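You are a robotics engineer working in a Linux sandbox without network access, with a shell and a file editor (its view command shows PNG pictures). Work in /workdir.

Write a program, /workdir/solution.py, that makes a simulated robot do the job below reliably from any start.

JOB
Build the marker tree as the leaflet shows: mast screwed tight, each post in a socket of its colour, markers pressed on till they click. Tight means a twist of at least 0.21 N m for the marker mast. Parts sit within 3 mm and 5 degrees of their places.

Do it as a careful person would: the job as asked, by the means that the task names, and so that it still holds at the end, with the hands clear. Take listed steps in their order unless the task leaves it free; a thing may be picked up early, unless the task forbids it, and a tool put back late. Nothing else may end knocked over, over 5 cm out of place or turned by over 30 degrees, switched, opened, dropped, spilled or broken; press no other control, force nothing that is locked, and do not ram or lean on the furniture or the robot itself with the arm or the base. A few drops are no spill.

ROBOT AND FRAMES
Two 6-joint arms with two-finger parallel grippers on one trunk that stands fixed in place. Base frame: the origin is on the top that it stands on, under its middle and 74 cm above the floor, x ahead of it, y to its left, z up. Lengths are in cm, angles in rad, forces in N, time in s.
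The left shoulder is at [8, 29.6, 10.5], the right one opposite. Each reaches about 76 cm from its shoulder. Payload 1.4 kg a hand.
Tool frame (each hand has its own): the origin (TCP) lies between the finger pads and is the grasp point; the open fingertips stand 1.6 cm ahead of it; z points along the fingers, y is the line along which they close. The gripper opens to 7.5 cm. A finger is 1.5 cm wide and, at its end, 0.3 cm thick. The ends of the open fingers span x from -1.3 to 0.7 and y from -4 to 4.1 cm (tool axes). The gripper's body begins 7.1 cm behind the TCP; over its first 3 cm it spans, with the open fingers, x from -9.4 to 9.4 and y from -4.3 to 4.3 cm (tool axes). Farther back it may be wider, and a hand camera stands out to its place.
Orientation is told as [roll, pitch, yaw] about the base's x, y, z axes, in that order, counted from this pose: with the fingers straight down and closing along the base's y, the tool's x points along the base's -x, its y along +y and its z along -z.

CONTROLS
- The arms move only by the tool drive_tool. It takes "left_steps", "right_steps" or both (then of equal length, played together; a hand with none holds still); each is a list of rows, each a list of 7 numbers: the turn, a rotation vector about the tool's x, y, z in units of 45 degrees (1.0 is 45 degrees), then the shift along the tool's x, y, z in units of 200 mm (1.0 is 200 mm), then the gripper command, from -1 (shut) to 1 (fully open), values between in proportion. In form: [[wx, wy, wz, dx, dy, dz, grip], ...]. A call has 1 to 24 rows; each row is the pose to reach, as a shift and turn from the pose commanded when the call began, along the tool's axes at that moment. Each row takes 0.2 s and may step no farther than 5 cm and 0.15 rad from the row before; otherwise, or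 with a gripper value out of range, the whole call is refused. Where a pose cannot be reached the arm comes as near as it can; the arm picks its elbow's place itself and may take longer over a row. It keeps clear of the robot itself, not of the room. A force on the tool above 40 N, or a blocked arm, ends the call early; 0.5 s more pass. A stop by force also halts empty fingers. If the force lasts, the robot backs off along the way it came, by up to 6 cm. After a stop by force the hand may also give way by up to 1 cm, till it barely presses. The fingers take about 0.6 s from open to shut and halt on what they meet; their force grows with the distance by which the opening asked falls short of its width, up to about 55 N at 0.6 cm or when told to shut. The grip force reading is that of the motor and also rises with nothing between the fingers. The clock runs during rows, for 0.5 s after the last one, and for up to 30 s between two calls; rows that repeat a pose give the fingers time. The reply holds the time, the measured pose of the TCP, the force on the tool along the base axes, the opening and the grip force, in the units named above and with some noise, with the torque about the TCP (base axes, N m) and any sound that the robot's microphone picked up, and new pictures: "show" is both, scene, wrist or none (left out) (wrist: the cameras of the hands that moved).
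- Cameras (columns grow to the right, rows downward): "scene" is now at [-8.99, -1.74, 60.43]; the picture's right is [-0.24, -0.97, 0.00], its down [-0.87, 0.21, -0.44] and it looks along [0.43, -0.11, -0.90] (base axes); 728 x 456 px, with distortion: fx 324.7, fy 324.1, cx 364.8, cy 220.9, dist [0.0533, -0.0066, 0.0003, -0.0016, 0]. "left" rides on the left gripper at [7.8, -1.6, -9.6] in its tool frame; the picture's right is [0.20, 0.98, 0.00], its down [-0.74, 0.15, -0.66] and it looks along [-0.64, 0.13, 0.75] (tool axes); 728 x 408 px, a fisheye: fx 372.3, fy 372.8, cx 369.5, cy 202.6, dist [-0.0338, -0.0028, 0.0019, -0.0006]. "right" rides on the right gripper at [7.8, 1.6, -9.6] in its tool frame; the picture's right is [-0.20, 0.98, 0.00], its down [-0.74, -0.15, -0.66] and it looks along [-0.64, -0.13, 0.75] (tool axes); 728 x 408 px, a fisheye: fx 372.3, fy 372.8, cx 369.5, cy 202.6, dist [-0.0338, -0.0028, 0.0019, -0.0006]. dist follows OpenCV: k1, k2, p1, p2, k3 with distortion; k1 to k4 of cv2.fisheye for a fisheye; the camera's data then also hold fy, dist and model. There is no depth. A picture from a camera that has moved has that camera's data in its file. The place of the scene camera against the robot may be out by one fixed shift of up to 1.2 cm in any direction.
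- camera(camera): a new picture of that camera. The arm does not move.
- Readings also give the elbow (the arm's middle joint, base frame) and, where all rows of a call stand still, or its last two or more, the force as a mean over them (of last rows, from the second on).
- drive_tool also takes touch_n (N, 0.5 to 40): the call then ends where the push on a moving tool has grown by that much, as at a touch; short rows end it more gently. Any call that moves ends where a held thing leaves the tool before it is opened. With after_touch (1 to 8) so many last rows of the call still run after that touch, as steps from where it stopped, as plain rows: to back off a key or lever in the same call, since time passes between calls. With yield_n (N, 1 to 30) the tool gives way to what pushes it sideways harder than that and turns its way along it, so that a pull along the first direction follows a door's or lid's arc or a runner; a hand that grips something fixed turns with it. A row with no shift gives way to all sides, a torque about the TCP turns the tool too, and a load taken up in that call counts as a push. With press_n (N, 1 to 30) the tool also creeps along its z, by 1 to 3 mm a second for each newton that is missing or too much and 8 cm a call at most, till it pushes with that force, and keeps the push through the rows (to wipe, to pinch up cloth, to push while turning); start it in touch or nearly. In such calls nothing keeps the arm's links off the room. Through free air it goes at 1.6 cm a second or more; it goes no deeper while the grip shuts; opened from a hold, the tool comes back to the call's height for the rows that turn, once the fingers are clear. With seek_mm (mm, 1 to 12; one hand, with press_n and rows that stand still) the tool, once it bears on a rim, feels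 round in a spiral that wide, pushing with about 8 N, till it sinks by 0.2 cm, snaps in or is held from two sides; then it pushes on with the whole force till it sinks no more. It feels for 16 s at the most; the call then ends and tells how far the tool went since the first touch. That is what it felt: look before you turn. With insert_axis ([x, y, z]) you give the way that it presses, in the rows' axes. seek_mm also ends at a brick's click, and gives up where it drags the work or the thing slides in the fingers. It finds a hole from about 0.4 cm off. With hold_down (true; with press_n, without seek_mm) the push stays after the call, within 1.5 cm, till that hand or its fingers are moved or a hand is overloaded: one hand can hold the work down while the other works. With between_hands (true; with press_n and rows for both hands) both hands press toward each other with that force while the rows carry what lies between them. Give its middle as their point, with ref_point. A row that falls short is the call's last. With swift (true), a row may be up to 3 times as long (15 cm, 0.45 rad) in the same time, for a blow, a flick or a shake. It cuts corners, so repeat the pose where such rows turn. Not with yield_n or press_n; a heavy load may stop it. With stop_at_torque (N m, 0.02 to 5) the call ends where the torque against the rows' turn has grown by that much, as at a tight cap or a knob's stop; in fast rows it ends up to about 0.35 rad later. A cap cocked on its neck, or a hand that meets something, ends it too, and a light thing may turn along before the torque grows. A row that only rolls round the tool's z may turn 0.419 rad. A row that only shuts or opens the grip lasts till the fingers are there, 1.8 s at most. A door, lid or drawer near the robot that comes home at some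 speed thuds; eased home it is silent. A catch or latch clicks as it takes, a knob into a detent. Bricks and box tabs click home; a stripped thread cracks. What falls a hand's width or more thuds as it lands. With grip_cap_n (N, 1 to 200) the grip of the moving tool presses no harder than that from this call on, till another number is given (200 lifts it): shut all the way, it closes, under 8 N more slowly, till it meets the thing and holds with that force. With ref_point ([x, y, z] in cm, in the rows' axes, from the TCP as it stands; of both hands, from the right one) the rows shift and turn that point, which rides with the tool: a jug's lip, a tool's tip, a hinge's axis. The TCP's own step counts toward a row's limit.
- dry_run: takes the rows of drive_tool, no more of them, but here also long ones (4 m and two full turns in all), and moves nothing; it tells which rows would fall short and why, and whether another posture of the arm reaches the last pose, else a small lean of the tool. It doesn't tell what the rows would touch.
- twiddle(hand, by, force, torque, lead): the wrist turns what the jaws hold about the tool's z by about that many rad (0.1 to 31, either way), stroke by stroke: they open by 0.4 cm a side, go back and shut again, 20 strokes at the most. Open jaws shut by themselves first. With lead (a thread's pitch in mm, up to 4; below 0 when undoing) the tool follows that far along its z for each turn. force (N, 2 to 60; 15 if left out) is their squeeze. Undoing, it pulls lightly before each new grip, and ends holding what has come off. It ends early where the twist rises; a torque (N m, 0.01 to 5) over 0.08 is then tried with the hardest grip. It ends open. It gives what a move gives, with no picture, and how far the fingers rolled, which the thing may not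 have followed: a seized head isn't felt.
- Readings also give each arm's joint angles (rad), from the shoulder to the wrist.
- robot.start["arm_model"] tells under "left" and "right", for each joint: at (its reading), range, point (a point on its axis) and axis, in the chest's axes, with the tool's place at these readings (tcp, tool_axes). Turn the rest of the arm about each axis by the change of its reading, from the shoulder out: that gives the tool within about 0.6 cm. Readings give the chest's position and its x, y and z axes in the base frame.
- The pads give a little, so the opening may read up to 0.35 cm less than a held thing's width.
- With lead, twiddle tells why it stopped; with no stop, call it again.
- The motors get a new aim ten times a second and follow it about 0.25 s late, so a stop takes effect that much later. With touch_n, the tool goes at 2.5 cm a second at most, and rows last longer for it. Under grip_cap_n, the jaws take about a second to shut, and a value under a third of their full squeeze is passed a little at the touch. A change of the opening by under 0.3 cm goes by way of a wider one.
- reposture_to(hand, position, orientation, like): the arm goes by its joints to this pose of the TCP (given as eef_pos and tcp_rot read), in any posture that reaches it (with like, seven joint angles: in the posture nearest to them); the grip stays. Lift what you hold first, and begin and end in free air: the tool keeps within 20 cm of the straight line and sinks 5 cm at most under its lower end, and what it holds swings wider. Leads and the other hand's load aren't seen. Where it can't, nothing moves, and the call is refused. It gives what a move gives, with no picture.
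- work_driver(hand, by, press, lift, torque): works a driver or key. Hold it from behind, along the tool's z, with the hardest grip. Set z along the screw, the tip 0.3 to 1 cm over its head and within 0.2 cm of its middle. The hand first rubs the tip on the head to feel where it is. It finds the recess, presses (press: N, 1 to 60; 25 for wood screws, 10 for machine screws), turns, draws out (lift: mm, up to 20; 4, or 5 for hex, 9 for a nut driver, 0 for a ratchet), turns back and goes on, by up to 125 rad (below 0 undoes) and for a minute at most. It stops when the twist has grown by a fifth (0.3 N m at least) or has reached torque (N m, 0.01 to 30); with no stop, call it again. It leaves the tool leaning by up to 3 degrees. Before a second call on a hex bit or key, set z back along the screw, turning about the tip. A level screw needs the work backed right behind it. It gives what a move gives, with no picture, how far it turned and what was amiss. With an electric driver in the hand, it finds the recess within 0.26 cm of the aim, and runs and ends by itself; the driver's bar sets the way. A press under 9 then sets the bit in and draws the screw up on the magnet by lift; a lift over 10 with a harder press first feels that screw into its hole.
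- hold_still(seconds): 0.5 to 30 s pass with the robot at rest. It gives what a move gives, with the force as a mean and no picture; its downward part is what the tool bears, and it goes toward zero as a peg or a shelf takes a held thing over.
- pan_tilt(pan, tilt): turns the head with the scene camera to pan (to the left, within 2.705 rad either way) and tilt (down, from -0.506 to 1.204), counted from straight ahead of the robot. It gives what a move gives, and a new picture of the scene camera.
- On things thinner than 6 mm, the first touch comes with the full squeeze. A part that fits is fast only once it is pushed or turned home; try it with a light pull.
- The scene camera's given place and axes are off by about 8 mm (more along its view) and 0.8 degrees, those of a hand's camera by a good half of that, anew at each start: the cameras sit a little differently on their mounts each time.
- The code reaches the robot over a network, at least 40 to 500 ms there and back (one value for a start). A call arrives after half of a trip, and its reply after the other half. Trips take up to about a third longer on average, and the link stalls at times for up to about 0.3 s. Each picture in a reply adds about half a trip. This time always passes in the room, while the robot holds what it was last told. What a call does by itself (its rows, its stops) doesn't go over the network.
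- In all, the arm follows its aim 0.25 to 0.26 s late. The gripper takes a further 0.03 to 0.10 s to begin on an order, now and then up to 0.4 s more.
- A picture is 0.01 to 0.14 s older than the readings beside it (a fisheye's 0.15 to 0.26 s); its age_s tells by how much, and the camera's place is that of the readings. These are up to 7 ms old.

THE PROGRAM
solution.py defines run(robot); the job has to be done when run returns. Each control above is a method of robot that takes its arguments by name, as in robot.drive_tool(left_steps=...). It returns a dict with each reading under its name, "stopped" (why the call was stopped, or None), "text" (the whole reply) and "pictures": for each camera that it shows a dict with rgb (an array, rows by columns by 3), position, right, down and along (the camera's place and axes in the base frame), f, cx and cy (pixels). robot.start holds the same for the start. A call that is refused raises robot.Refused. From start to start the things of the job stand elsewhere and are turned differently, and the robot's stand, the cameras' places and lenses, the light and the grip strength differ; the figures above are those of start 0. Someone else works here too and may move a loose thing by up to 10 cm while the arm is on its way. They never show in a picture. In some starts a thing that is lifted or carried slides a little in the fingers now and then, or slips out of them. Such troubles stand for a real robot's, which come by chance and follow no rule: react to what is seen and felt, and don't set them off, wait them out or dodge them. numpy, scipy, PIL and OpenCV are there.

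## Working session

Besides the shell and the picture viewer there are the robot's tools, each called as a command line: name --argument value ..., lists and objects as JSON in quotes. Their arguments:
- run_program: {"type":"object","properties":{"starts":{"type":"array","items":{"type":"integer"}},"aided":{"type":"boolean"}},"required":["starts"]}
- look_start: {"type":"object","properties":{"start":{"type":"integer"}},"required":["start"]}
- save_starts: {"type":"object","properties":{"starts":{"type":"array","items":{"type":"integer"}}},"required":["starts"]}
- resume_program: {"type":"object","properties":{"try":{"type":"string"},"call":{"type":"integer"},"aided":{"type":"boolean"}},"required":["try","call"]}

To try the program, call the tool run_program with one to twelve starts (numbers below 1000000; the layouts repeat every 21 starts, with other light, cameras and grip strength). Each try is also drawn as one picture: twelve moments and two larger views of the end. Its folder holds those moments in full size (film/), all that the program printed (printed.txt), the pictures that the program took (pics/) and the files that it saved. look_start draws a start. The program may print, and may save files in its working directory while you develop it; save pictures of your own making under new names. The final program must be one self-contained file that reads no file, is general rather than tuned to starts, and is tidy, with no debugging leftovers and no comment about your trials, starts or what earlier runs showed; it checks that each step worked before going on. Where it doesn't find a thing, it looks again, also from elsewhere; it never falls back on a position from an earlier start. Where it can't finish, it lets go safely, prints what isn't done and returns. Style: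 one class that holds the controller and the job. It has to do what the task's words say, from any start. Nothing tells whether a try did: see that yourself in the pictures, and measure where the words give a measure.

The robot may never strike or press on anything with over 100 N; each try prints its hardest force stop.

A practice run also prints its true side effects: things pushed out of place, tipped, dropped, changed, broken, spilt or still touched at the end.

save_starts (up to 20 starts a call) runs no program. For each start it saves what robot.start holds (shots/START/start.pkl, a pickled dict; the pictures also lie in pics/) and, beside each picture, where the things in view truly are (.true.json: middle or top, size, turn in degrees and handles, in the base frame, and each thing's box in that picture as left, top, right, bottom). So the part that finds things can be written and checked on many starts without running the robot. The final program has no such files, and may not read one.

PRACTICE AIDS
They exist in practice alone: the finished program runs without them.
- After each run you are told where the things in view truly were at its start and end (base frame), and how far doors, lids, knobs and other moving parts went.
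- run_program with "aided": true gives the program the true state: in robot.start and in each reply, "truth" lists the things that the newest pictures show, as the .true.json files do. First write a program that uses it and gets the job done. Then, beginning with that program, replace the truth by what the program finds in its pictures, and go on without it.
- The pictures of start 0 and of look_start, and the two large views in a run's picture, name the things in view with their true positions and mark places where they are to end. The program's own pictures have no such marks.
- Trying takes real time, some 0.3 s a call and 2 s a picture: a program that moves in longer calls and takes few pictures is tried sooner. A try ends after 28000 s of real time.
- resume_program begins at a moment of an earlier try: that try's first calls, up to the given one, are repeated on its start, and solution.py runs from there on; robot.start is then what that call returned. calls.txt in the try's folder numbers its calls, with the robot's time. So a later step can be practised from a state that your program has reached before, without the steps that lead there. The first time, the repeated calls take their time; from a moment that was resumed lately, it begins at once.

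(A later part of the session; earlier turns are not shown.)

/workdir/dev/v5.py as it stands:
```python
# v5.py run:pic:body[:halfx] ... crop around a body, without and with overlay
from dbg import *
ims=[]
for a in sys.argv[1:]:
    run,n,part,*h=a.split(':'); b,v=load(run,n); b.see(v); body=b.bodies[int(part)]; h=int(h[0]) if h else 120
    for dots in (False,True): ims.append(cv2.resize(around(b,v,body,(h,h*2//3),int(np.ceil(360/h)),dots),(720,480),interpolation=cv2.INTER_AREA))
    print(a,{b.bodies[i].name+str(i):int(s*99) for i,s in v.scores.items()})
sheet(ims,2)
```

```bash
cd /workdir/dev; cat dbg.py | cut -c1-250; rm -f a.png; OMP_NUM_THREADS=1 python v5.py 036_start86:77:21:60 036_start86:78:21 036_start86:80:21:200 036_start86:81:21:160
```

```text
import sys,pickle,time; sys.path.insert(0,'/workdir/dev')
from tree import *
np.set_printoptions(precision=3,suppress=True,linewidth=170)
def sheet(ims,cols,name='/workdir/dev/a.png'):
    ims=list(ims)
    while len(ims)%cols: ims.append(np.zeros_like(ims[0]))
    cv2.imwrite(name,np.vstack([np.hstack(ims[i:i+cols]) for i in range(0,len(ims),cols)])[...,::-1])
def draw(b,view,f=1,beads=False,roi=None,bodies=None):
    im=cv2.resize(view.image.clip(0,255).astype(np.uint8),None,fx=f,fy=f,interpolation=cv2.INTER_CUBIC)
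    for body in (bodies if bodies is not None else b.bodies):
        if body.shape is not None and body.known:
            e=b.edges(view,body)
            if e is not None:
                for u in e.pixels: cv2.circle(im,tuple(int(x) for x in ((u+.5)*f-.5)*16),10,(255,0,255),-1,cv2.LINE_AA,4)
    if beads:
        back=inverse(b.world(view.camera))
        for h in b.hands:
            if h.camera is view.camera: continue
            B=np.vstack(b.arm_beads(h,h.q,h.width))
            for body in (b.stand,h.parent): B=np.vstack([B,b.moved_beads(b.world(body),body.shape.beads)]) if body is b.stand else B
            for x in B:
                c=apply(back,x[:3])[0]
                if c[2]>x[3]:
                    P=outline(ball('robot',x[3],c),np.zeros(3),0.01)[0]
                    if (unit(P)[:,2]>.35).all(): cv2.polylines(im,[(project(view.lens,P)*f).astype(np.int32)],True,(255,255,0),1,cv2.LINE_AA)
    return im if roi is None else im[int(roi[1]*f):int(roi[3]*f),int(roi[0]*f):int(roi[2]*f)]
def sd(b,ref,body):
    T,J=b.relative(ref,body); return np.sqrt(np.diag(J@b.cov@J.T))
def load(run,n):
    d,name,p=pickle.load(open(f'/workdir/runs/{run}/v/{n}.pkl','rb')); b=TreeBuilder.__new__(TreeBuilder); b.__dict__.update(d)
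    for x in b.bodies:
        if x.name in SHAPES: x.shape=SHAPES[x.name]
    p=dict(p); p['rgb']=cv2.imdecode(p['rgb'],1); return b,b.view_of(name,p)
def around(b,v,body,half=(90,60),f=4,dots=True):
    c=project(v.lens,apply(b.relative(v.camera,body)[0],body.shape.centre))[0]
    x=int(np.clip(c[0]-half[0],0,v.lens.size[0]-2*half[0])); y=int(np.clip(c[1]-half[1],0,v.lens.size[1]-2*half[1]))
    return draw(b,v,f,roi=(x,y,x+2*half[0],y+2*half[1]),bodies=None if dots else [])
def ck(run,name):
    b=TreeBuilder.__new__(TreeBuilder); b.__dict__.update(pickle.load(open(f'/workdir/runs/{run}/ck_{name}.pkl','rb'))); return b
036_start86:77:21:60 {'base13': 66, 'rack14': 99, 'foot5': 88, 'foot10': 93, 'spider17': 94, 'mast19': 95, 'blue post22': 95, 'yellow post23': 91, 'red post24': 81, 'blue post25': 96, 'yellow post26': 93, 'large marker20': 99, 'small marker27': 99, 'small marker28': 99, 'small marker29': 99, 'small marker30': 46, 'small marker31': 0, 'small marker32': 99}
036_start86:78:21 {'fingers11': 89, 'base13': 59, 'rack14': 81, 'spider17': 84, 'mast19': 63, 'collar18': 93, 'red post21': 57, 'blue post22': 69, 'yellow post23': 90, 'red post24': 91, 'blue post25': 92, 'small marker29': 87, 'small marker31': 0, 'small marker32': 79}
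036_start86:80:21:200 {'fingers11': 89, 'base13': 71, 'rack14': 68, 'spider17': 82, 'red post21': 39, 'blue post22': 86, 'yellow post23': 91, 'red post24': 87, 'blue post25': 99, 'small marker29': 94, 'small marker32': 92}
036_start86:81:21:160 {'fingers11': 93, 'foot5': 91, 'red post21': 49, 'large marker20': 90}
```

View /workdir/dev/a.png

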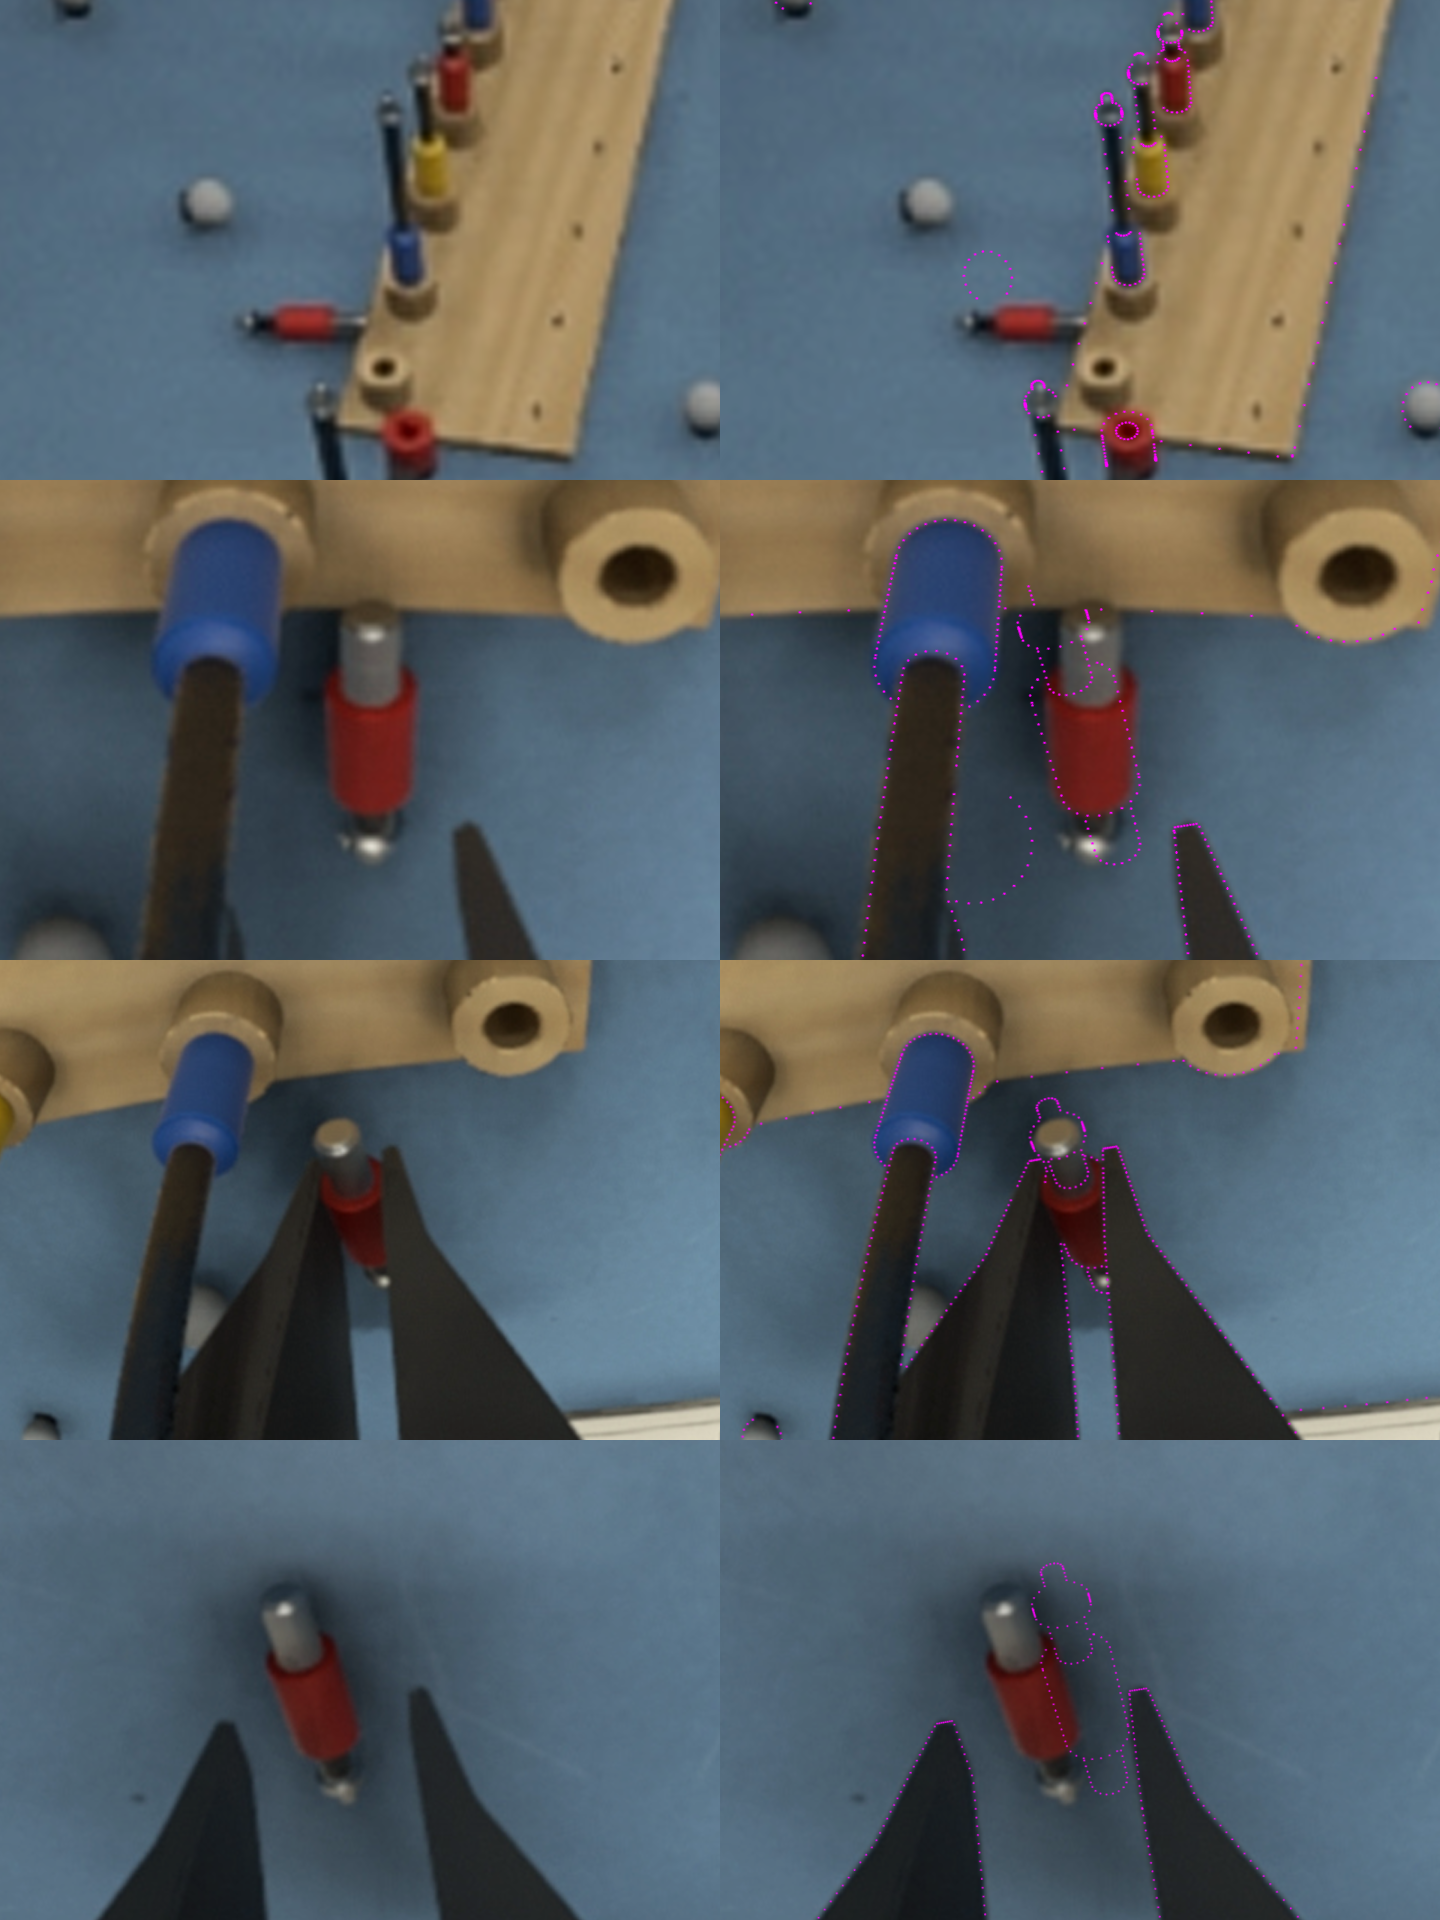

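```bash
cd /workdir/dev; cat src/20_models.py
```

```text
# ---------------------------------------------------------------- the things of the job

POST_LENGTH = {"red": 5.5, "yellow": 7.5, "blue": 9.7}
COLOURS = ["red", "blue", "yellow"] * 2  # round the spider and along the rack
ARM_ANGLES = np.arange(6) * np.pi / 3 + [0, 0.0375, -0.0322, 0.0525, -0.0375, 0.0307]
SOCKETS = np.c_[np.cos(ARM_ANGLES), np.sin(ARM_ANGLES)] * np.c_[[8.376, 5.993, 7.812, 6.626, 8.012, 5.781]]
CUPS = np.c_[(np.arange(6) - 2.5) * 4.9, np.zeros(6)]
MAST_LENGTH, PIN_LENGTH = 10.7, 0.72


def spider_shape():
    solids = [cylinder("black", 2.1, 0, 1.12), box("gap", -0.69, 0.69, -0.69, 0.69, 1.12, 1.125)]
    for colour, angle, socket in zip(COLOURS, ARM_ANGLES, SOCKETS):
        solids += [box("black", 1.9, norm(socket) - 0.5, -0.58, 0.58, 0, 0.8, spin(angle)),
                   cylinder("black", 0.93, 0, 0.35, *socket), cylinder(colour, 0.93, 0.35, 1.81, *socket),
                   cylinder("hole", 0.4, 1.81, 1.815, *socket)]
    return shape(*solids)


def pin_solids(length):
    shoulder = length - PIN_LENGTH
    return cylinder("steel", 0.48, shoulder - 0.21, shoulder), cylinder("steel", 0.185, shoulder, length - 0.1)


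def post_shape(colour):
    length = POST_LENGTH[colour]
    return shape(cylinder("steel", 0.38, 0.03, 1.42), cylinder(colour, 0.625, 1.42, 3.48), cylinder(colour, 0.52, 3.48, 3.6),
                 cylinder("black", 0.318, 3.6, length - PIN_LENGTH - 0.21), *pin_solids(length))


SHAPES = {
    "base": shape(box("steel", -3.46, 3.46, -3.46, 3.46, 0, 0.78), cylinder("steel", 1.6, 0.78, 2.3),
                  box("steel", -0.65, 0.65, -0.65, 0.65, 2.3, 3.1), cylinder("steel", 0.38, 3.1, 5.13),
                  *[cylinder("black", 0.31, 0.78, 0.8, x, y) for x in (-2.6, 2.6) for y in (-2.6, 2.6)]),
    "rack": shape(box("wood", -13.83, 13.94, -7.67, 1.67, 0, 0.585),
                  *[cylinder("wood", 0.99, 0.585, 2.04, x) for x, _ in CUPS],
                  *[cylinder("plug", 0.15, 0.585, 1.2, x, -6) for x, _ in CUPS]),
    "block": shape(box("wood", -5, 5, -2, 2, 0, 0.585)),
    "leaflet": shape(prism("white", (-21, 21, -9.65, 9.65, 0), (-21, 21, 3.6, 3.9, 26.5))),
    "spider": spider_shape(),
    "collar": shape(cylinder("white", 1.495, 0, 0.87), cylinder("bore", 0.43, 0.87, 0.875),
                    cylinder("bore", 0.43, -0.005, 0)),
    "mast": shape(cylinder("green", 1.02, 0, 0.47), cylinder("green", 1.375, 0.47, 1.64),
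                  cylinder("green", 0.755, 1.64, 2.39), cylinder("black", 0.356, 2.39, 9.8), *pin_solids(MAST_LENGTH)),
    **{colour + " post": post_shape(colour) for colour in POST_LENGTH},
    "small marker": shape(ball("grey", 0.954, (0, 0, 1.075)), cylinder("foot", 0.567, 0, 0.4)),
    "large marker": shape(ball("grey", 1.397, (0, 0, 1.556)), cylinder("foot", 0.6, 0, 0.4)),
}


def ring(radius, height, count=12):
    return spin(np.arange(count) * 2 * np.pi / count)[:, :3, 0] * radius + height * UP


def grid(xs, ys, zs):
    return np.stack(np.meshgrid(xs, ys, zs, indexing="ij"), -1).reshape(-1, 3).astype(float)


def border(x0, x1, y0, y1):
    return np.vstack([grid(np.linspace(x0, x1, 6), (y0, y1), 0), grid((x0, x1), np.linspace(y0, y1, 5)[1:-1], 0)])


def coloured(places, heights):
    return {colour: np.array([(*place, z) for place, own in zip(places, COLOURS) if own == colour for z in heights])
            for colour in POST_LENGTH}


PROBES = {  # points of each thing by the hue that a picture shows there; a search starts from the first hue
    "base": {"pale": grid((-3, -1.5, 0, 1.5, 3), (-3, -1.5, 0, 1.5, 3), 0.78), "table": border(-4.6, 4.6, -4.6, 4.6)},
    "rack": {**coloured(CUPS, (3.0, 3.8)), "wood": grid(np.linspace(-13, 13, 9), (-7, -5, -3), 0.585)},
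    "block": {"wood": grid((-4.4, -2, 0, 2, 4.4), (-1.4, 0, 1.4), 0.585), "table": border(-6, 6, -3, 3)},
    "leaflet": {"pale": np.array([(x, 0.506 * z - 9.65, z) for x in np.linspace(-20, 20, 11) for z in (0.7, 2, 6, 14)]),
                "table": np.vstack([grid(np.linspace(-22, 22, 12), (-11, -13), 0), grid((-22.5, 22.5), (-10, -9), 0)])},
    "spider": {**coloured(SOCKETS, (1.0, 1.6)), "black": np.c_[np.vstack([SOCKETS * 0.4, SOCKETS * 0.6]), np.full(12, 0.6)]},
    "collar": {"pale": ring(1.05, 0.8), "ground": ring(2.3, 0.4)},
    "mast": {"green": ring(0.9, 1.1), "black": grid(0, 0, np.linspace(4, 9, 6))},
    **{colour + " post": {colour: grid(0, 0, (1.9, 2.3, 2.7, 3.1)), "not table": grid(0, 0, np.linspace(0.4, length - 0.8, 9))}
       for colour, length in POST_LENGTH.items()},
    "small marker": {"pale": np.vstack([ring(0.45, 1.3, 6), ring(0, 1.1, 1)]), "ground": ring(1.75, 1.075)},
    "large marker": {"pale": np.vstack([ring(0.95, 1.8, 8), ring(0, 1.6, 1)]), "ground": ring(2.4, 1.556)},
}
LYING = {"mast": frame((0, 0, 1.5), (0, np.radians(96), 0)),
         **{colour + " post": frame((0, 0, 0.63), (0, np.radians(90.5), 0)) for colour in POST_LENGTH}}
MARKER_RESTS = np.array([np.eye(4)] + [spin(heading) @ spin(slant, LEFT) for slant in np.radians(np.arange(68, 180, 12))
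                                       for heading in np.arange(0, 2 * np.pi, 0.22 / np.sin(slant))])

# How each part is held and mounted: its width between the pads, the opening with which the fingers come,
# the height on its axis at which it is held, the lowest height that a fingertip may reach, how far it
# slides onto its seat, the push that seats it, and the slants at which it may be put down, the best first.
HANDLING = {
    "spider": Record(width=1.16, opening=2.7, height=0.5, lowest=0.15, travel=2.75, push=6, rests=[0]),
    "collar": Record(width=2.99, opening=4.5, height=0.55, lowest=0.17, travel=1.6, push=4, rests=[0]),
    "mast": Record(width=0.71, opening=3.2, height=6.2, lowest=2.7, travel=0.25, push=3, rests=[0, 1.675]),
    "hub": Record(width=2.75, opening=4.5, height=1.1, lowest=0.25),
    **{colour + " post": Record(width=1.23, opening=2.8, height=3.15, lowest=1.85, travel=1.33, push=12, rests=[1.58, 0])
       for colour in POST_LENGTH},
    **{size + " marker": Record(width=2 * radius, opening=2 * radius + 1.5, height=height, lowest=0.25,
                                travel=PIN_LENGTH, push=8, rests=[0, 0.15, 1.25, 1.5, 1.8])
       for size, radius, height in (("small", 0.954, 1.075), ("large", 1.397, 1.556))},
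}


def spare_holds(form):
    """Holds all along a slender part."""
    heights, radii = form.beads[:, 2], form.beads[:, 3]
    return [Record(width=None, opening=2 * radii[abs(heights - height) < 1.3].max() + 1.3, height=height, lowest=-5)
            for height in np.arange(0.6, heights.max(), 1.0)]


SPARE_HOLDS = {  # for a part that has come to be where it can't be held as usual
    **{name: spare_holds(SHAPES[name]) for name in LYING},
    **{name: [Record(width=None, opening=how.width + 0.65, height=how.height, lowest=0.05)] * 8
       for name, how in HANDLING.items() if "marker" in name}}
SPIDER_LEVEL, COLLAR_LEVEL, THREAD_START, MAST_LEVEL, SOCKET_DEPTH = 2.42, 3.55, 4.95, 4.42, 0.48
KEY_HEIGHT = 0.8  # of the square key over the spider's seat
THREAD_TURNS = 26  # rad from the thread's start until the mast is snug
TIGHT, TIGHTENING = 0.21, 0.42  # N m: what the job asks, and the reading that leaves room for the joints' friction
HOVER = 4.5
TRIES, INSERT_TRIES = 12, 3
LEANS = np.radians([-25, -12, 0, 12, 22, 30, 37, 44])
YAWS = np.radians(np.arange(0, 360, 15))

# ---------------------------------------------------------------- the robot's own shape

FINGER_TIP = 1.55
FINGER_SECTIONS = np.array([  # z, from x, to x, inner y, outer y beyond half the opening
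    (1.46, -0.53, 0.64, 0.0, 0.28), (-1.21, -2.89, 0.64, 0.07, 0.757), (-5.5, -6.15, 0.67, 0.34, 2.52)])
COLUMN = shape(cylinder("robot", 5.2, 0, 1.6), cylinder("robot", 3.8, 0, 9),
               prism("robot", (-2.5, 2.5, -2.5, 2.5, 6), (-18, -13, -2.5, 2.5, 54)))
FOOT = shape(box("black", -3.55, 3.55, -10.05, 10.05, 0, 0.1), cylinder("robot", 4.1, 0, 6))
SHUNNED = [*COLUMN.solids, ball("robot", 8, (-11, 0, 59)),
           *(box("robot", 2.4, 9.6, y - 10.2, y + 10.2, 0, 6.7) for y in (-30, 30))]


def finger_shape(width):
    solids = []
    for side in (-1, 1):
        cuts = [(x0, x1, *sorted(side * (width / 2 + np.array(ys))), z) for z, x0, x1, *ys in FINGER_SECTIONS]
        solids += [prism("black", cuts[1], cuts[0]), prism("black", cuts[2], cuts[1])]
    reach = max(width / 2 + 2.7, 4.3)
    return shape(*solids, box("robot", -9.4, 0.7, -reach, reach, -9, -5.6))


def finger_beads(width):
    rows = [chain((-0.53, width / 2 + 0.14, FINGER_TIP - 0.02, 0.02), (0.64, width / 2 + 0.14, FINGER_TIP - 0.02, 0.02), 2)]
    for z in (1.25, 0.65, 0, -0.7, -1.5, -2.5, -3.6, -4.9):
        x0, x1, inner, outer = (np.interp(-z, -FINGER_SECTIONS[:, 0], c) for c in FINGER_SECTIONS[:, 1:].T)
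        y, radius = (width + inner + outer) / 2, (outer - inner) / 2 + 0.06
        rows.append(chain((x0 + radius, y, z, radius), (x1 - radius, y, z, radius), 3 if z > 0.3 else 5))
    return np.vstack(rows + [row * [1, -1, 1, 1] for row in rows])


def hand_beads(side, width):
    """The gripper's body and camera, in the tool's axes."""
    reach = max(width / 2 + 2.7, 4.3) - 1.5
    rail = [chain((x, -reach, -7.4, 1.8), (x, reach, -7.4, 1.8), 5) for x in (-0.9, -3.4, -5.9, -8.3)]
    return np.vstack(rail + [chain((-4.4, 0, -10, 3.4), (-4.4, 0, -16.6, 3.6), 4),
                             chain((0, 0, -10.5, 1.5), (5.5, 1.1 * side, -11, 1.5), 4),
                             [(8.6, 1.8 * side, -10.5, 2.4)]])


LINK_BEADS = {  # by link, in its own axes
    0: np.array([(1, 0, -1, 6.2)]),
    1: np.vstack([chain((0, 0, 5, 4.3), (0, 0, 22, 4.3), 5), [(0, 0, 26.4, 5.2)]]),
    2: np.vstack([chain((-4, 0, 3, 5), (-6, 0, 20, 3.8), 6), [(-6, 0, 24.5, 4.3), (-6, 0, -1.5, 4.5)]]),
    3: np.array([(0, 0, 4, 3.8), (-4.2, 0, 7.4, 3.4), (-6.8, 0, 7.2, 3.4), (-4.5, 0, 3, 3.2)]),
}

# ---------------------------------------------------------------- pictures

MATERIALS = {  # colours once the table is balanced to its own; None for what has no sure colour
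    "table": (88, 113, 132), "red": (135, 42, 38), "yellow": (165, 140, 38), "blue": (46, 68, 130),
    "green": (48, 95, 54), "black": (48, 48, 48), "wood": (163, 140, 100), "steel": (132, 132, 132),
    "grey": (132, 132, 132), "white": (180, 180, 178), "hole": (15, 15, 15), "bore": (50, 70, 90),
    "shaded": (60, 60, 60), "room": (125, 125, 125), "gap": None, "plug": None, "robot": None, "foot": None}
MATERIAL_INDEX = {name: index for index, name in enumerate(MATERIALS)}
IN_HAND = {"grey": "shaded", "foot": "black"}  # what a marker's materials look like when it is held


def contrast(first, second):
    """Colour direction of an edge between two materials, with little weight on their shading."""
    if MATERIALS[first] is None or MATERIALS[second] is None:
        return np.zeros(3)
    change = np.subtract(MATERIALS[second], MATERIALS[first], dtype=float)
    hue = change - change.mean()
    if norm(hue) > 25:
        pale = {first, second} & {"steel", "grey", "white", "shaded"} and "bore" not in (first, second)
        change = hue + change.mean() * (0 if pale else 0.35)
    return unit(change) * (norm(change) > 25)


CONTRAST = np.array([[contrast(first, second) for second in MATERIALS] for first in MATERIALS])


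def project(lens, points):
    """Pixels of points in the camera's axes."""
    k = lens.dist
    if lens.fisheye:
        out = norm(points[..., :2]) + 1e-12
        angle = np.arctan2(out, points[..., 2])
        flat = points[..., :2] * (angle * np.polyval([k[3], k[2], k[1], k[0], 1], angle ** 2) / out)[..., None]
    else:
        x, y = np.moveaxis(points[..., :2] / np.maximum(points[..., 2:], 0.3 * norm(points)[..., None]), -1, 0)
        r2 = x * x + y * y
        gain = np.polyval([k[4], k[1], k[0], 1], r2)
        flat = np.stack([x * gain + 2 * k[2] * x * y + k[3] * (r2 + 2 * x * x),
                         y * gain + 2 * k[3] * x * y + k[2] * (r2 + 2 * y * y)], -1)
    return flat * lens.focal + lens.centre


def unproject(lens, pixels):
    """Unit rays of pixels in the camera's axes."""
    flat = ((np.asarray(pixels, float) - lens.centre) / lens.focal).reshape(-1, 1, 2)
    undistort = cv2.fisheye.undistortPoints if lens.fisheye else cv2.undistortPoints
    flat = undistort(flat, np.eye(3), lens.dist).reshape(-1, 2)
    return unit(np.c_[flat, np.ones(len(flat))])


def in_picture(lens, points, border=6):
    pixels = project(lens, points)
    inside = np.all((pixels > border) & (pixels < lens.size - 1 - border), -1)
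    return inside & (unit(points)[..., 2] > 0.5)


def pixel_values(image, pixels):
    """Values at the nearest pixels."""
    height, width = image.shape[:2]
    column, row = np.moveaxis(np.clip(pixels + 0.5, 0, [width - 1, height - 1]).astype(int), -1, 0)
    return image.reshape(height * width, *image.shape[2:])[row * width + column]


def balanced(rgb):
    """The picture with its colours scaled so that the table has its usual one."""
    pixels = rgb.reshape(-1, 3)[::7].astype(np.float32)
    red, green, blue = pixels.T
    table = pixels[(blue > 1.22 * red) & (green > 1.08 * red) & (blue > 1.05 * green) & (blue > 50)]
    gain = MATERIALS["table"] / np.median(table, 0) if len(table) > 500 else np.ones(3)
    return rgb * gain.astype(np.float32)


def hues(image):
    """Masks of the hues by which things are looked for."""
    red, green, blue = cv2.split(cv2.GaussianBlur(image, (0, 0), 0.6))
    total = red + green + blue + 15
    warm, leafy = (red - blue) / total, (green - (red + blue) / 2) / total
    bluish = (abs(warm + 0.125) < 0.055) & (abs(leafy - 0.005) < 0.025) & (total > 150)
    sums = cv2.blur(np.dstack([total * bluish, bluish]).astype(np.float32), (41, 41))
    light = total * (sums[..., 1] + 0.01) / (sums[..., 0] + 0.01 * sum(MATERIALS["table"]))
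    masks = {"red": (leafy < -0.06) & (warm > 0.15), "yellow": (leafy > 0.06) & (warm > 0.15),
             "blue": (leafy < -0.02) & (warm < -0.1), "green": (leafy > 0.11) & (warm < 0.1),
             "wood": (abs(warm - 0.17) < 0.09) & (abs(leafy - 0.03) < 0.03),
             "pale": (abs(warm) < 0.065) & (abs(leafy) < 0.03) & (light > 0.82),
             "black": (light < 0.75) & (abs(leafy) < 0.06), "table": bluish & (light > 0.6)}
    return {**masks, "not table": ~masks["table"], "ground": masks["table"] | masks["wood"]}


def nearest_edges(image, pixels, normals, contrasts, reach):
    """Offset along each normal to the best edge of the expected contrast, and its strength from 0 to 1."""
    offsets = np.arange(-reach - 1.5, reach + 1.51, 0.5)
    line = pixels[:, None] + offsets[:, None] * normals[:, None]
    along = normals[:, None, ::-1] * [-0.7, 0.7]
    colours = sum(cv2.remap(image, (line + side * along).astype(np.float32), None, cv2.INTER_CUBIC,
                            borderMode=cv2.BORDER_REPLICATE) for side in (-1, 0, 1)) / 3
    profile = np.einsum("noc,nc->no", colours, contrasts)
    rise = profile[:, 4:] - profile[:, :-4]
    before, here, after, offsets = rise[:, :-2], rise[:, 1:-1], rise[:, 2:], offsets[3:-3]
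    score = np.where((here >= before) & (here > after), here, 0) * np.exp(-(offsets / (reach + 0.7)) ** 2)
    best = np.arange(len(score)), score.argmax(1)
    bend = np.minimum(before[best] - 2 * here[best] + after[best], -1e-6)
    found = (score[best] > 0) & (here[best] > 7)
    offset = offsets[best[1]] + 0.25 * (before[best] - after[best]) / bend
    return np.where(found, offset, 0), np.where(found, np.minimum(here[best] / 25, 1), 0)
```

```bash
cd /workdir/dev; cat src/30_core.py
```

```text
class TreeBuilder:
    """The controller and the job."""

    def __init__(self, robot):
        self.robot = robot
        self.random = np.random.default_rng(0)
        self.cov = np.zeros((0, 0))
        self.bodies = []
        self.sounds = ""
        self.barred, self.decoys = [], []
        self.floor = 0.0
        self.wall = None
        self.snug = False
        self.cells = grid(np.arange(-40, 100, 2), np.arange(-90, 91, 2), 0)
        self.on_table = np.zeros(len(self.cells), bool)
        self.unseen = np.ones(len(self.cells))
        self.stand = self.add_body("column", COLUMN, spread=[0.6, 0.6, 0.6, 0, 0, 0])
        self.head = self.add_body("head", parent=self.stand)
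        self.cameras = {"scene": self.add_body("scene", parent=self.head, spread=[0.6, 0.6, 1.0] + [0.015] * 3)}
        self.hands = [self.add_hand("left", -1), self.add_hand("right", 1)]
        self.feet = [hand.foot for hand in self.hands]
        self.base, self.rack, self.leaflet, self.block, self.spider, self.collar, self.mast, self.large = (
            self.add_part(kind) for kind in
            ("base", "rack", "leaflet", "block", "spider", "collar", "mast", "large marker"))
        self.posts = [self.add_part(colour + " post") for colour in COLOURS]
        self.small = [self.add_part("small marker") for _ in COLOURS]
        self.markers = [self.large, *self.small]
        self.parts = [self.spider, self.collar, self.mast, *self.posts, *self.small, self.large]
        self.aim = self.hands[0], self.hands[0].q
        self.read(robot.start)

    # ------------------------------------------------------------ the estimate

    def add_body(self, name, form=None, parent=None, pose=np.eye(4), spread=np.zeros(6)):
        """A frame in the filter, with a pose in its parent and an error in its own axes."""
        first = len(self.cov)
        self.cov = block_diag(self.cov, np.diag(np.square(spread)))
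        body = Record(number=len(self.bodies), name=name, shape=form, parent=parent, pose=pose, errors=None,
                      slot=slice(first, len(self.cov)), known=True)
        self.bodies.append(body)
        return body

    def add_part(self, kind):
        part = self.add_body(kind, SHAPES[kind])
        part.known, part.fallen, part.foot = False, False, np.zeros(len(MARKER_RESTS))
        return part

    def add_hand(self, name, side):
        start, home = self.robot.start, frame((6, -30 * side, 0))
        origin = self.add_body("origin", pose=home, spread=[1, 1, 0.4, 0.015, 0.015, 0])
        spread = np.r_[0.02, 0.015, 0.015, 0.045, 0.04, 0.04, [0.005] * 4, self.passing_error()]
        hand = self.add_body(name, parent=origin, spread=spread)
        hand.foot = self.add_body("foot", FOOT, pose=home, spread=[0.15, 0.15, 0.1, 0.004, 0.004, 0.004])
        hand.side, hand.home, hand.held, hand.how, hand.opening = side, home, None, None, 7.5
        hand.trim, hand.synced = np.zeros(6), False
        hand.errors, hand.slack = np.r_[np.zeros(6), SAG, np.zeros(6)], np.zeros(6)
        hand.q = hand.command = solve_arm(side, self.read_tool(start, name))
        hand.fingers = self.add_body("fingers", parent=hand)
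        mount = inverse(self.read_tool(start, name)) @ self.given_pose(start["pictures"][name])
        hand.camera = self.cameras[name] = self.add_body(name, None, hand, mount, [0.45] * 3 + [0.008] * 3)
        return hand

    @staticmethod
    def passing_error():
        """Joint errors that change from one posture to the next."""
        return np.array([0.0012, 0.0007, 0.0007, 0.0012, 0.0012, 0.0012])

    @staticmethod
    def read_tool(reply, name):
        turn = Rotation.from_euler("xyz", reply[name + "_tcp_rot"]).as_rotvec()
        return frame(reply[name + "_eef_pos"], turn) @ DOWN

    @staticmethod
    def given_pose(picture):
        axes = np.array([picture["right"], picture["down"], picture["along"]]).T
        return frame(picture["position"], Rotation.from_matrix(axes).as_rotvec())

    def true_joints(self, hand, q):
        return q + error_terms(q) @ hand.errors + hand.slack

    def arm_shift(self, hand):
        return hand.parent.pose @ inverse(hand.home)

    def tool_at(self, hand, q):
        """Where the tool truly is at these joint readings."""
        return self.arm_shift(hand) @ links(hand.side, self.true_joints(hand, q))[-1]

    def joints_for(self, hand, tool):
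        """The joint readings at which the tool truly has this pose."""
        q = solve_arm(hand.side, inverse(self.arm_shift(hand)) @ tool)
        return 2 * q - self.true_joints(hand, q - hand.errors[:6]) - hand.errors[:6]

    def world(self, body):
        return np.eye(4) if body is None else self.world(body.parent) @ body.pose

    def middle(self, body):
        return apply(self.world(body), body.shape.centre)[0]

    def motion(self, body):
        """How the body moves, as a twist about the origin, with each number in the filter."""
        if body is None:
            return np.zeros((6, len(self.cov)))
        motion = self.motion(body.parent)
        if body.errors is None:
            motion[:, body.slot] = adjoint(self.world(body))
        else:
            twists = joint_twists(body.side, self.true_joints(body, body.q))
            motion[:, body.slot] = adjoint(self.arm_shift(body)) @ twists @ error_terms(body.q)
        return motion

    def relative(self, reference, body):
        """The body's pose in the reference, and how it moves in its own axes with the filter's numbers."""
        pose = self.world(body)
        motion = adjoint(inverse(pose)) @ (self.motion(body) - self.motion(reference))
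        return inverse(self.world(reference)) @ pose, motion

    def update_hand(self, hand):
        hand.pose = inverse(hand.home) @ links(hand.side, self.true_joints(hand, hand.q))[-1]

    def nudge(self, step):
        """Moves the whole estimate by a step in the filter's numbers."""
        rigid = [body for body in self.bodies if body.errors is None]
        steps = np.array([step[body.slot] for body in rigid])
        for body, change in zip(rigid, frame(steps[:, :3], steps[:, 3:])):
            body.pose = body.pose @ change
        for hand in self.hands:
            hand.errors = hand.errors + step[hand.slot]
            self.update_hand(hand)

    def snapshot(self):
        return self.cov.copy(), [(b.parent, b.pose, b.errors, b.known) for b in self.bodies]

    def restore(self, snapshot):
        self.cov = snapshot[0].copy()
        for body, state in zip(self.bodies, snapshot[1]):
            body.parent, body.pose, body.errors, body.known = state

    def loosen(self, body, spread, axes=None):
        """Adds doubt to a body's pose, given in the axes of a world pose or else in its own."""
        carry = np.eye(6) if axes is None else adjoint(inverse(self.world(body)) @ axes)
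        self.cov[body.slot, body.slot] += carry @ np.diag(np.square(spread)) @ carry.T

    def put(self, body, parent, pose, spread, axes=None):
        """Replaces all that was known of a body's pose."""
        body.parent, body.pose, body.known = parent, pose, True
        self.cov[body.slot] = self.cov[:, body.slot] = 0
        self.loosen(body, spread, axes)

    def attach(self, body, parent):
        """Lets a body ride on another parent from now on."""
        body.pose, motion = self.relative(parent, body)
        body.parent = parent
        self.cov[body.slot] = motion @ self.cov
        self.cov[:, body.slot] = self.cov @ motion.T

    def impose(self, body, reference, spread, pose=None, axes=None):
        """Tells the filter that a body has this pose in a reference, or else the one it seems to have.
        The spread is in the axes of a world pose or else in its own; an infinite one leaves that axis open."""
        now, motion = self.relative(reference, body)
        told = np.isfinite(spread)
        carry = (np.eye(6) if axes is None else adjoint(inverse(axes) @ self.world(body)))[told]
        motion, miss = carry @ motion, carry @ twist(inverse(now) @ (now if pose is None else pose))
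        gain = self.cov @ motion.T @ inverse(motion @ self.cov @ motion.T + np.diag(np.square(spread)[told]))
        self.nudge(gain @ miss)
        self.cov -= gain @ motion @ self.cov
        self.cov = (self.cov + self.cov.T) / 2

    # ------------------------------------------------------------ talking to the robot

    def call(self, control, **arguments):
        reply = getattr(self.robot, control)(**arguments)
        if "left_eef_pos" in reply:
            self.read(reply)
        return reply

    def read(self, reply):
        self.sounds += reply.get("text", "").lower()
        for hand in self.hands:
            q = solve_arm(hand.side, self.read_tool(reply, hand.name))
            hand.slack = np.clip(hand.slack - (q - hand.q), -BACKLASH, BACKLASH)
            travel = abs(q - hand.q).max()
            kept = np.exp(-travel / 0.5) * (0.85 if travel > 0.002 else 1)
            passing = slice(hand.slot.stop - 6, hand.slot.stop)
            self.cov[passing] *= kept
            self.cov[:, passing] *= kept
            self.cov[passing, passing] += (1 - kept ** 2) * np.diag(self.passing_error() ** 2)
            hand.errors = hand.errors * np.r_[np.ones(10), np.full(6, kept)]
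            hand.q, hand.width = q, reply[hand.name + "_gripper_width"]
            hand.force = np.array(reply[hand.name + "_force"])
            hand.torque = np.array(reply[hand.name + "_torque"])
            hand.fingers.shape = finger_shape(max(hand.width, 0))
            self.update_hand(hand)

    def view_of(self, name, picture):
        if name == "scene":
            self.head.pose = self.given_pose(picture)
        image = balanced(picture["rgb"])
        even = image * np.clip(110 / cv2.GaussianBlur(image.mean(2) + 1, (0, 0), 10), 0.8, 2.5)[..., None]
        smooth = cv2.GaussianBlur(even, (0, 0), 1.5)
        slopes = np.dstack([cv2.Sobel(smooth, cv2.CV_32F, 1, 0), cv2.Sobel(smooth, cv2.CV_32F, 0, 1)]) / 8
        camera = self.cameras[name]
        camera.lens = Record(focal=np.array([picture["f"], picture["fy"]]), size=np.array(image.shape[1::-1]),
                             centre=np.array([picture["cx"], picture["cy"]]), dist=np.array(picture["dist"], float),
                             fisheye=picture["model"] == "fisheye")
        return Record(camera=camera, lens=camera.lens, image=image, even=even, slopes=slopes, hues=hues(image), scores={})

    def picture(self, name):
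        return self.view_of(name, self.call("camera", camera=name)["pictures"][name])

    # ------------------------------------------------------------ fitting outlines

    def arm_beads(self, hand, q, width, true=True):
        """World beads (x, y, z, radius) of the links, the hand and the fingers at joint readings:
        where they truly are, or else where the robot's controller takes them to be."""
        poses = self.arm_shift(hand) @ links(hand.side, self.true_joints(hand, q)) if true else links(hand.side, q)
        groups = [(poses[link], beads) for link, beads in LINK_BEADS.items()]
        groups += [(poses[-1], hand_beads(hand.side, width)), (poses[-1], finger_beads(width))]
        return [self.moved_beads(pose, beads) for pose, beads in groups]

    @staticmethod
    def moved_beads(pose, beads):
        centres = apply(pose, beads[:, :3])
        return np.concatenate([centres, np.broadcast_to(beads[:, 3:], centres.shape[:-1] + (1,))], -1)

    def arm_hit(self, hand, eye, rays, groups=5):
        """How far each unit ray from eye goes before it meets an arm, or its first groups of beads."""
        beads = np.vstack(self.arm_beads(hand, hand.q, hand.width)[:groups])
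        along = rays @ (beads[:, :3] - eye).T
        hit = (along > 0) & (norm(beads[:, :3] - eye) ** 2 - along ** 2 < beads[:, 3] ** 2)
        return np.where(hit, along - beads[:, 3], np.inf).min(1)

    def cast(self, camera, rays):
        """Depth, material and body number of what rays in the camera's axes should meet; else the table."""
        pose = self.world(camera)
        eye, rays = pose[:3, 3], rays @ pose[:3, :3].T
        depth = np.min([self.arm_hit(hand, eye, rays, 3 if hand.camera is camera else 5) for hand in self.hands], 0)
        material, owner = np.isfinite(depth) * MATERIAL_INDEX["robot"], np.full(len(rays), -1)
        for body in self.bodies:
            if body.shape is None or not body.known:
                continue
            back = inverse(self.world(body))
            start = apply(back, eye)[0]
            sight, turned = body.shape.centre - start, rays @ back[:3, :3].T
            near = np.flatnonzero(sight @ sight - (turned @ sight) ** 2 < body.shape.radius ** 2)
            for solid in body.shape.solids if len(near) else ():
                reach = first_hit(solid, start, turned[near])
                closer = reach < depth[near]
                hit = near[closer]
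                depth[hit], material[hit], owner[hit] = reach[closer], MATERIAL_INDEX[solid.material], body.number
        return depth, material, owner

    def edges(self, view, body):
        """The pieces of a body's outline that the picture should show clearly, or None if too few."""
        pose, motion = self.relative(view.camera, body)
        lens, centre = view.lens, apply(pose, body.shape.centre)[0]
        if centre[2] < -body.shape.radius:
            return None
        eye, step = inverse(pose)[:3, 3], 4 * norm(centre) / lens.focal[0]
        local, pieces = np.hstack([outline(solid, eye, step) for solid in body.shape.solids])
        points, pieces = apply(pose, local), pieces @ pose[:3, :3].T
        across = np.cross(unit(points), unit(pieces))
        keep = in_picture(lens, points) & (norm(across) > 0.2)
        if keep.sum() < 10:
            return None
        local, points, pieces, across = local[keep], points[keep], pieces[keep], unit(across[keep])
        aside = np.array([-1.5, -0.15, 0.15, 1.5])[:, None, None] * across / lens.focal[0]
        rays = unit(unit(points) + aside)
        depth, material, owner = (a.reshape(4, -1) for a in self.cast(view.camera, rays.reshape(-1, 3)))
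        if body.parent in self.hands and body in self.parts:
            material[(material == 0) & self.beyond_table(view.camera, rays)] = MATERIAL_INDEX["room"]
            for free, held in IN_HAND.items():
                material[(owner == body.number) & (material == MATERIAL_INDEX[free])] = MATERIAL_INDEX[held]
        contrasts = CONTRAST[material[0], material[3]]
        keep = ((material[0] == material[1]) & (material[2] == material[3]) & contrasts.any(1)
                & (depth[1:3].min(0) > norm(points) - 0.4) & (owner[1:3] == body.number).any(0))
        if keep.sum() < 10:
            return None
        local, points, pieces, across = local[keep], points[keep], pieces[keep], across[keep]
        pixels = project(lens, points)
        flow = np.stack([project(lens, points + 1e-3 * axis) - pixels for axis in pose[:3, :3].T], -1) / 1e-3
        along = project(lens, points + pieces) - pixels
        normals = unit(along[:, ::-1] * [-1, 1])
        normals *= np.sign(np.sum((project(lens, points + 0.01 * across) - pixels) * normals, 1))[:, None]
        mine = owner[:, keep] == body.number
        return Record(pixels=pixels, normals=normals, contrasts=contrasts[keep], motion=motion, range=norm(centre),
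                      share=np.minimum(norm(along) / 4, 1), outward=mine[1].astype(float) - mine[2],
                      sight=unit(body.shape.centre - eye), flow=np.concatenate([flow, np.cross(local[:, None], flow)], -1))

    def rough_fit(self, view, edges, modes):
        """Tries many poses within the doubt; gives the best one as weights of the modes."""
        some = self.random.permutation(len(edges.pixels))[:100]
        flow = edges.flow[some] @ edges.motion @ modes
        across = np.einsum("na,nak->nk", edges.normals[some], flow)
        variances, axes = np.linalg.eigh(across.T @ across / len(some))
        wide = variances > 0.6 ** 2
        if not wide.any():
            return np.zeros(modes.shape[1])
        count = int(min(3 * np.prod(1 + 1.5 * np.sqrt(variances[wide])), 40000))
        trials = unit(self.random.normal(size=(count, wide.sum())))
        trials = 3.5 * trials * self.random.random((count, 1)) ** (1 / wide.sum()) @ axes[:, wide].T
        expected = (edges.normals[some, :, None] * edges.contrasts[some, None]).reshape(-1, 6).astype(np.float32)

        def merit(weights):
            pixels = edges.pixels[some] + (weights @ flow.reshape(-1, flow.shape[-1]).T).reshape(len(weights), -1, 2)
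            rise = np.einsum("tnc,nc->tn", pixel_values(view.slopes, pixels), expected)
            return np.clip(rise, -4, 8).mean(1) - 0.04 * norm(weights) ** 2

        for jitter in (2.0, 1.0, 0.0):
            merits = np.concatenate([merit(part) for part in np.array_split(trials, 1 + len(trials) // 3000)])
            best = trials[np.argsort(-merits)[:10]]
            noise = self.random.normal(size=(20, *best.shape[:1], wide.sum())) * np.minimum(jitter / np.sqrt(variances[wide]), 0.5)
            trials = np.vstack([best, *(best + noise @ axes[:, wide].T)])
        return best[0]

    def fit(self, view, body, least=0.55):
        """Fits a body to the picture. Gives the share of its outline that was found, or None if it is
        out of view. The estimate changes only if that share is high enough."""
        edges = self.edges(view, body)
        if edges is None:
            return None
        before = self.snapshot()
        variances, axes = np.linalg.eigh(edges.motion @ self.cov @ edges.motion.T)
        real = variances > 1e-10
        modes = self.cov @ edges.motion.T @ axes[:, real] / np.sqrt(variances[real])
        count = modes.shape[1]
        weights = np.r_[self.rough_fit(view, edges, modes), np.zeros(8)]
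        self.nudge(modes @ weights[:count])
        for reach in (4, 2):
            edges = self.edges(view, body)
            if edges is None:
                self.restore(before)
                return None
            offsets, strength = nearest_edges(view.even, edges.pixels, edges.normals, edges.contrasts, reach)
            slope = np.einsum("na,nak->nk", edges.normals, edges.flow)
            model_error = np.r_[np.full(3, 0.01 + 0.0005 * edges.range), np.full(3, 0.002)]
            depth_error = edges.sight * 0.4 * (body.parent in self.hands and body in self.parts)
            rows = np.c_[slope @ edges.motion @ modes, slope * model_error, slope[:, :3] @ depth_error, 0.3 * edges.outward]
            start = weights[:count].copy()
            target = offsets + rows[:, :count] @ start
            for scale in reach * np.array([0.8, 0.5, 0.35, 0.3, 0.3]):
                trust = edges.share * strength / (1 + ((target - rows @ weights) / scale) ** 2) ** 2 / 0.8 ** 2
                information = rows.T @ (rows * trust[:, None]) + np.eye(count + 8)
                weights = np.linalg.solve(information, rows.T @ (trust * target))
            self.nudge(modes @ (weights[:count] - start))
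        score = np.average((abs(target - rows @ weights) < 1) & (strength > 0), weights=edges.share)
        view.scores[body.number] = score
        if score < least or norm(weights[:count]) > 5.5:
            self.restore(before)
            return min(score, least - 0.01)
        self.cov -= modes @ (np.eye(count) - inverse(information)[:count, :count]) @ modes.T
        self.cov = (self.cov + self.cov.T) / 2
        return score
```

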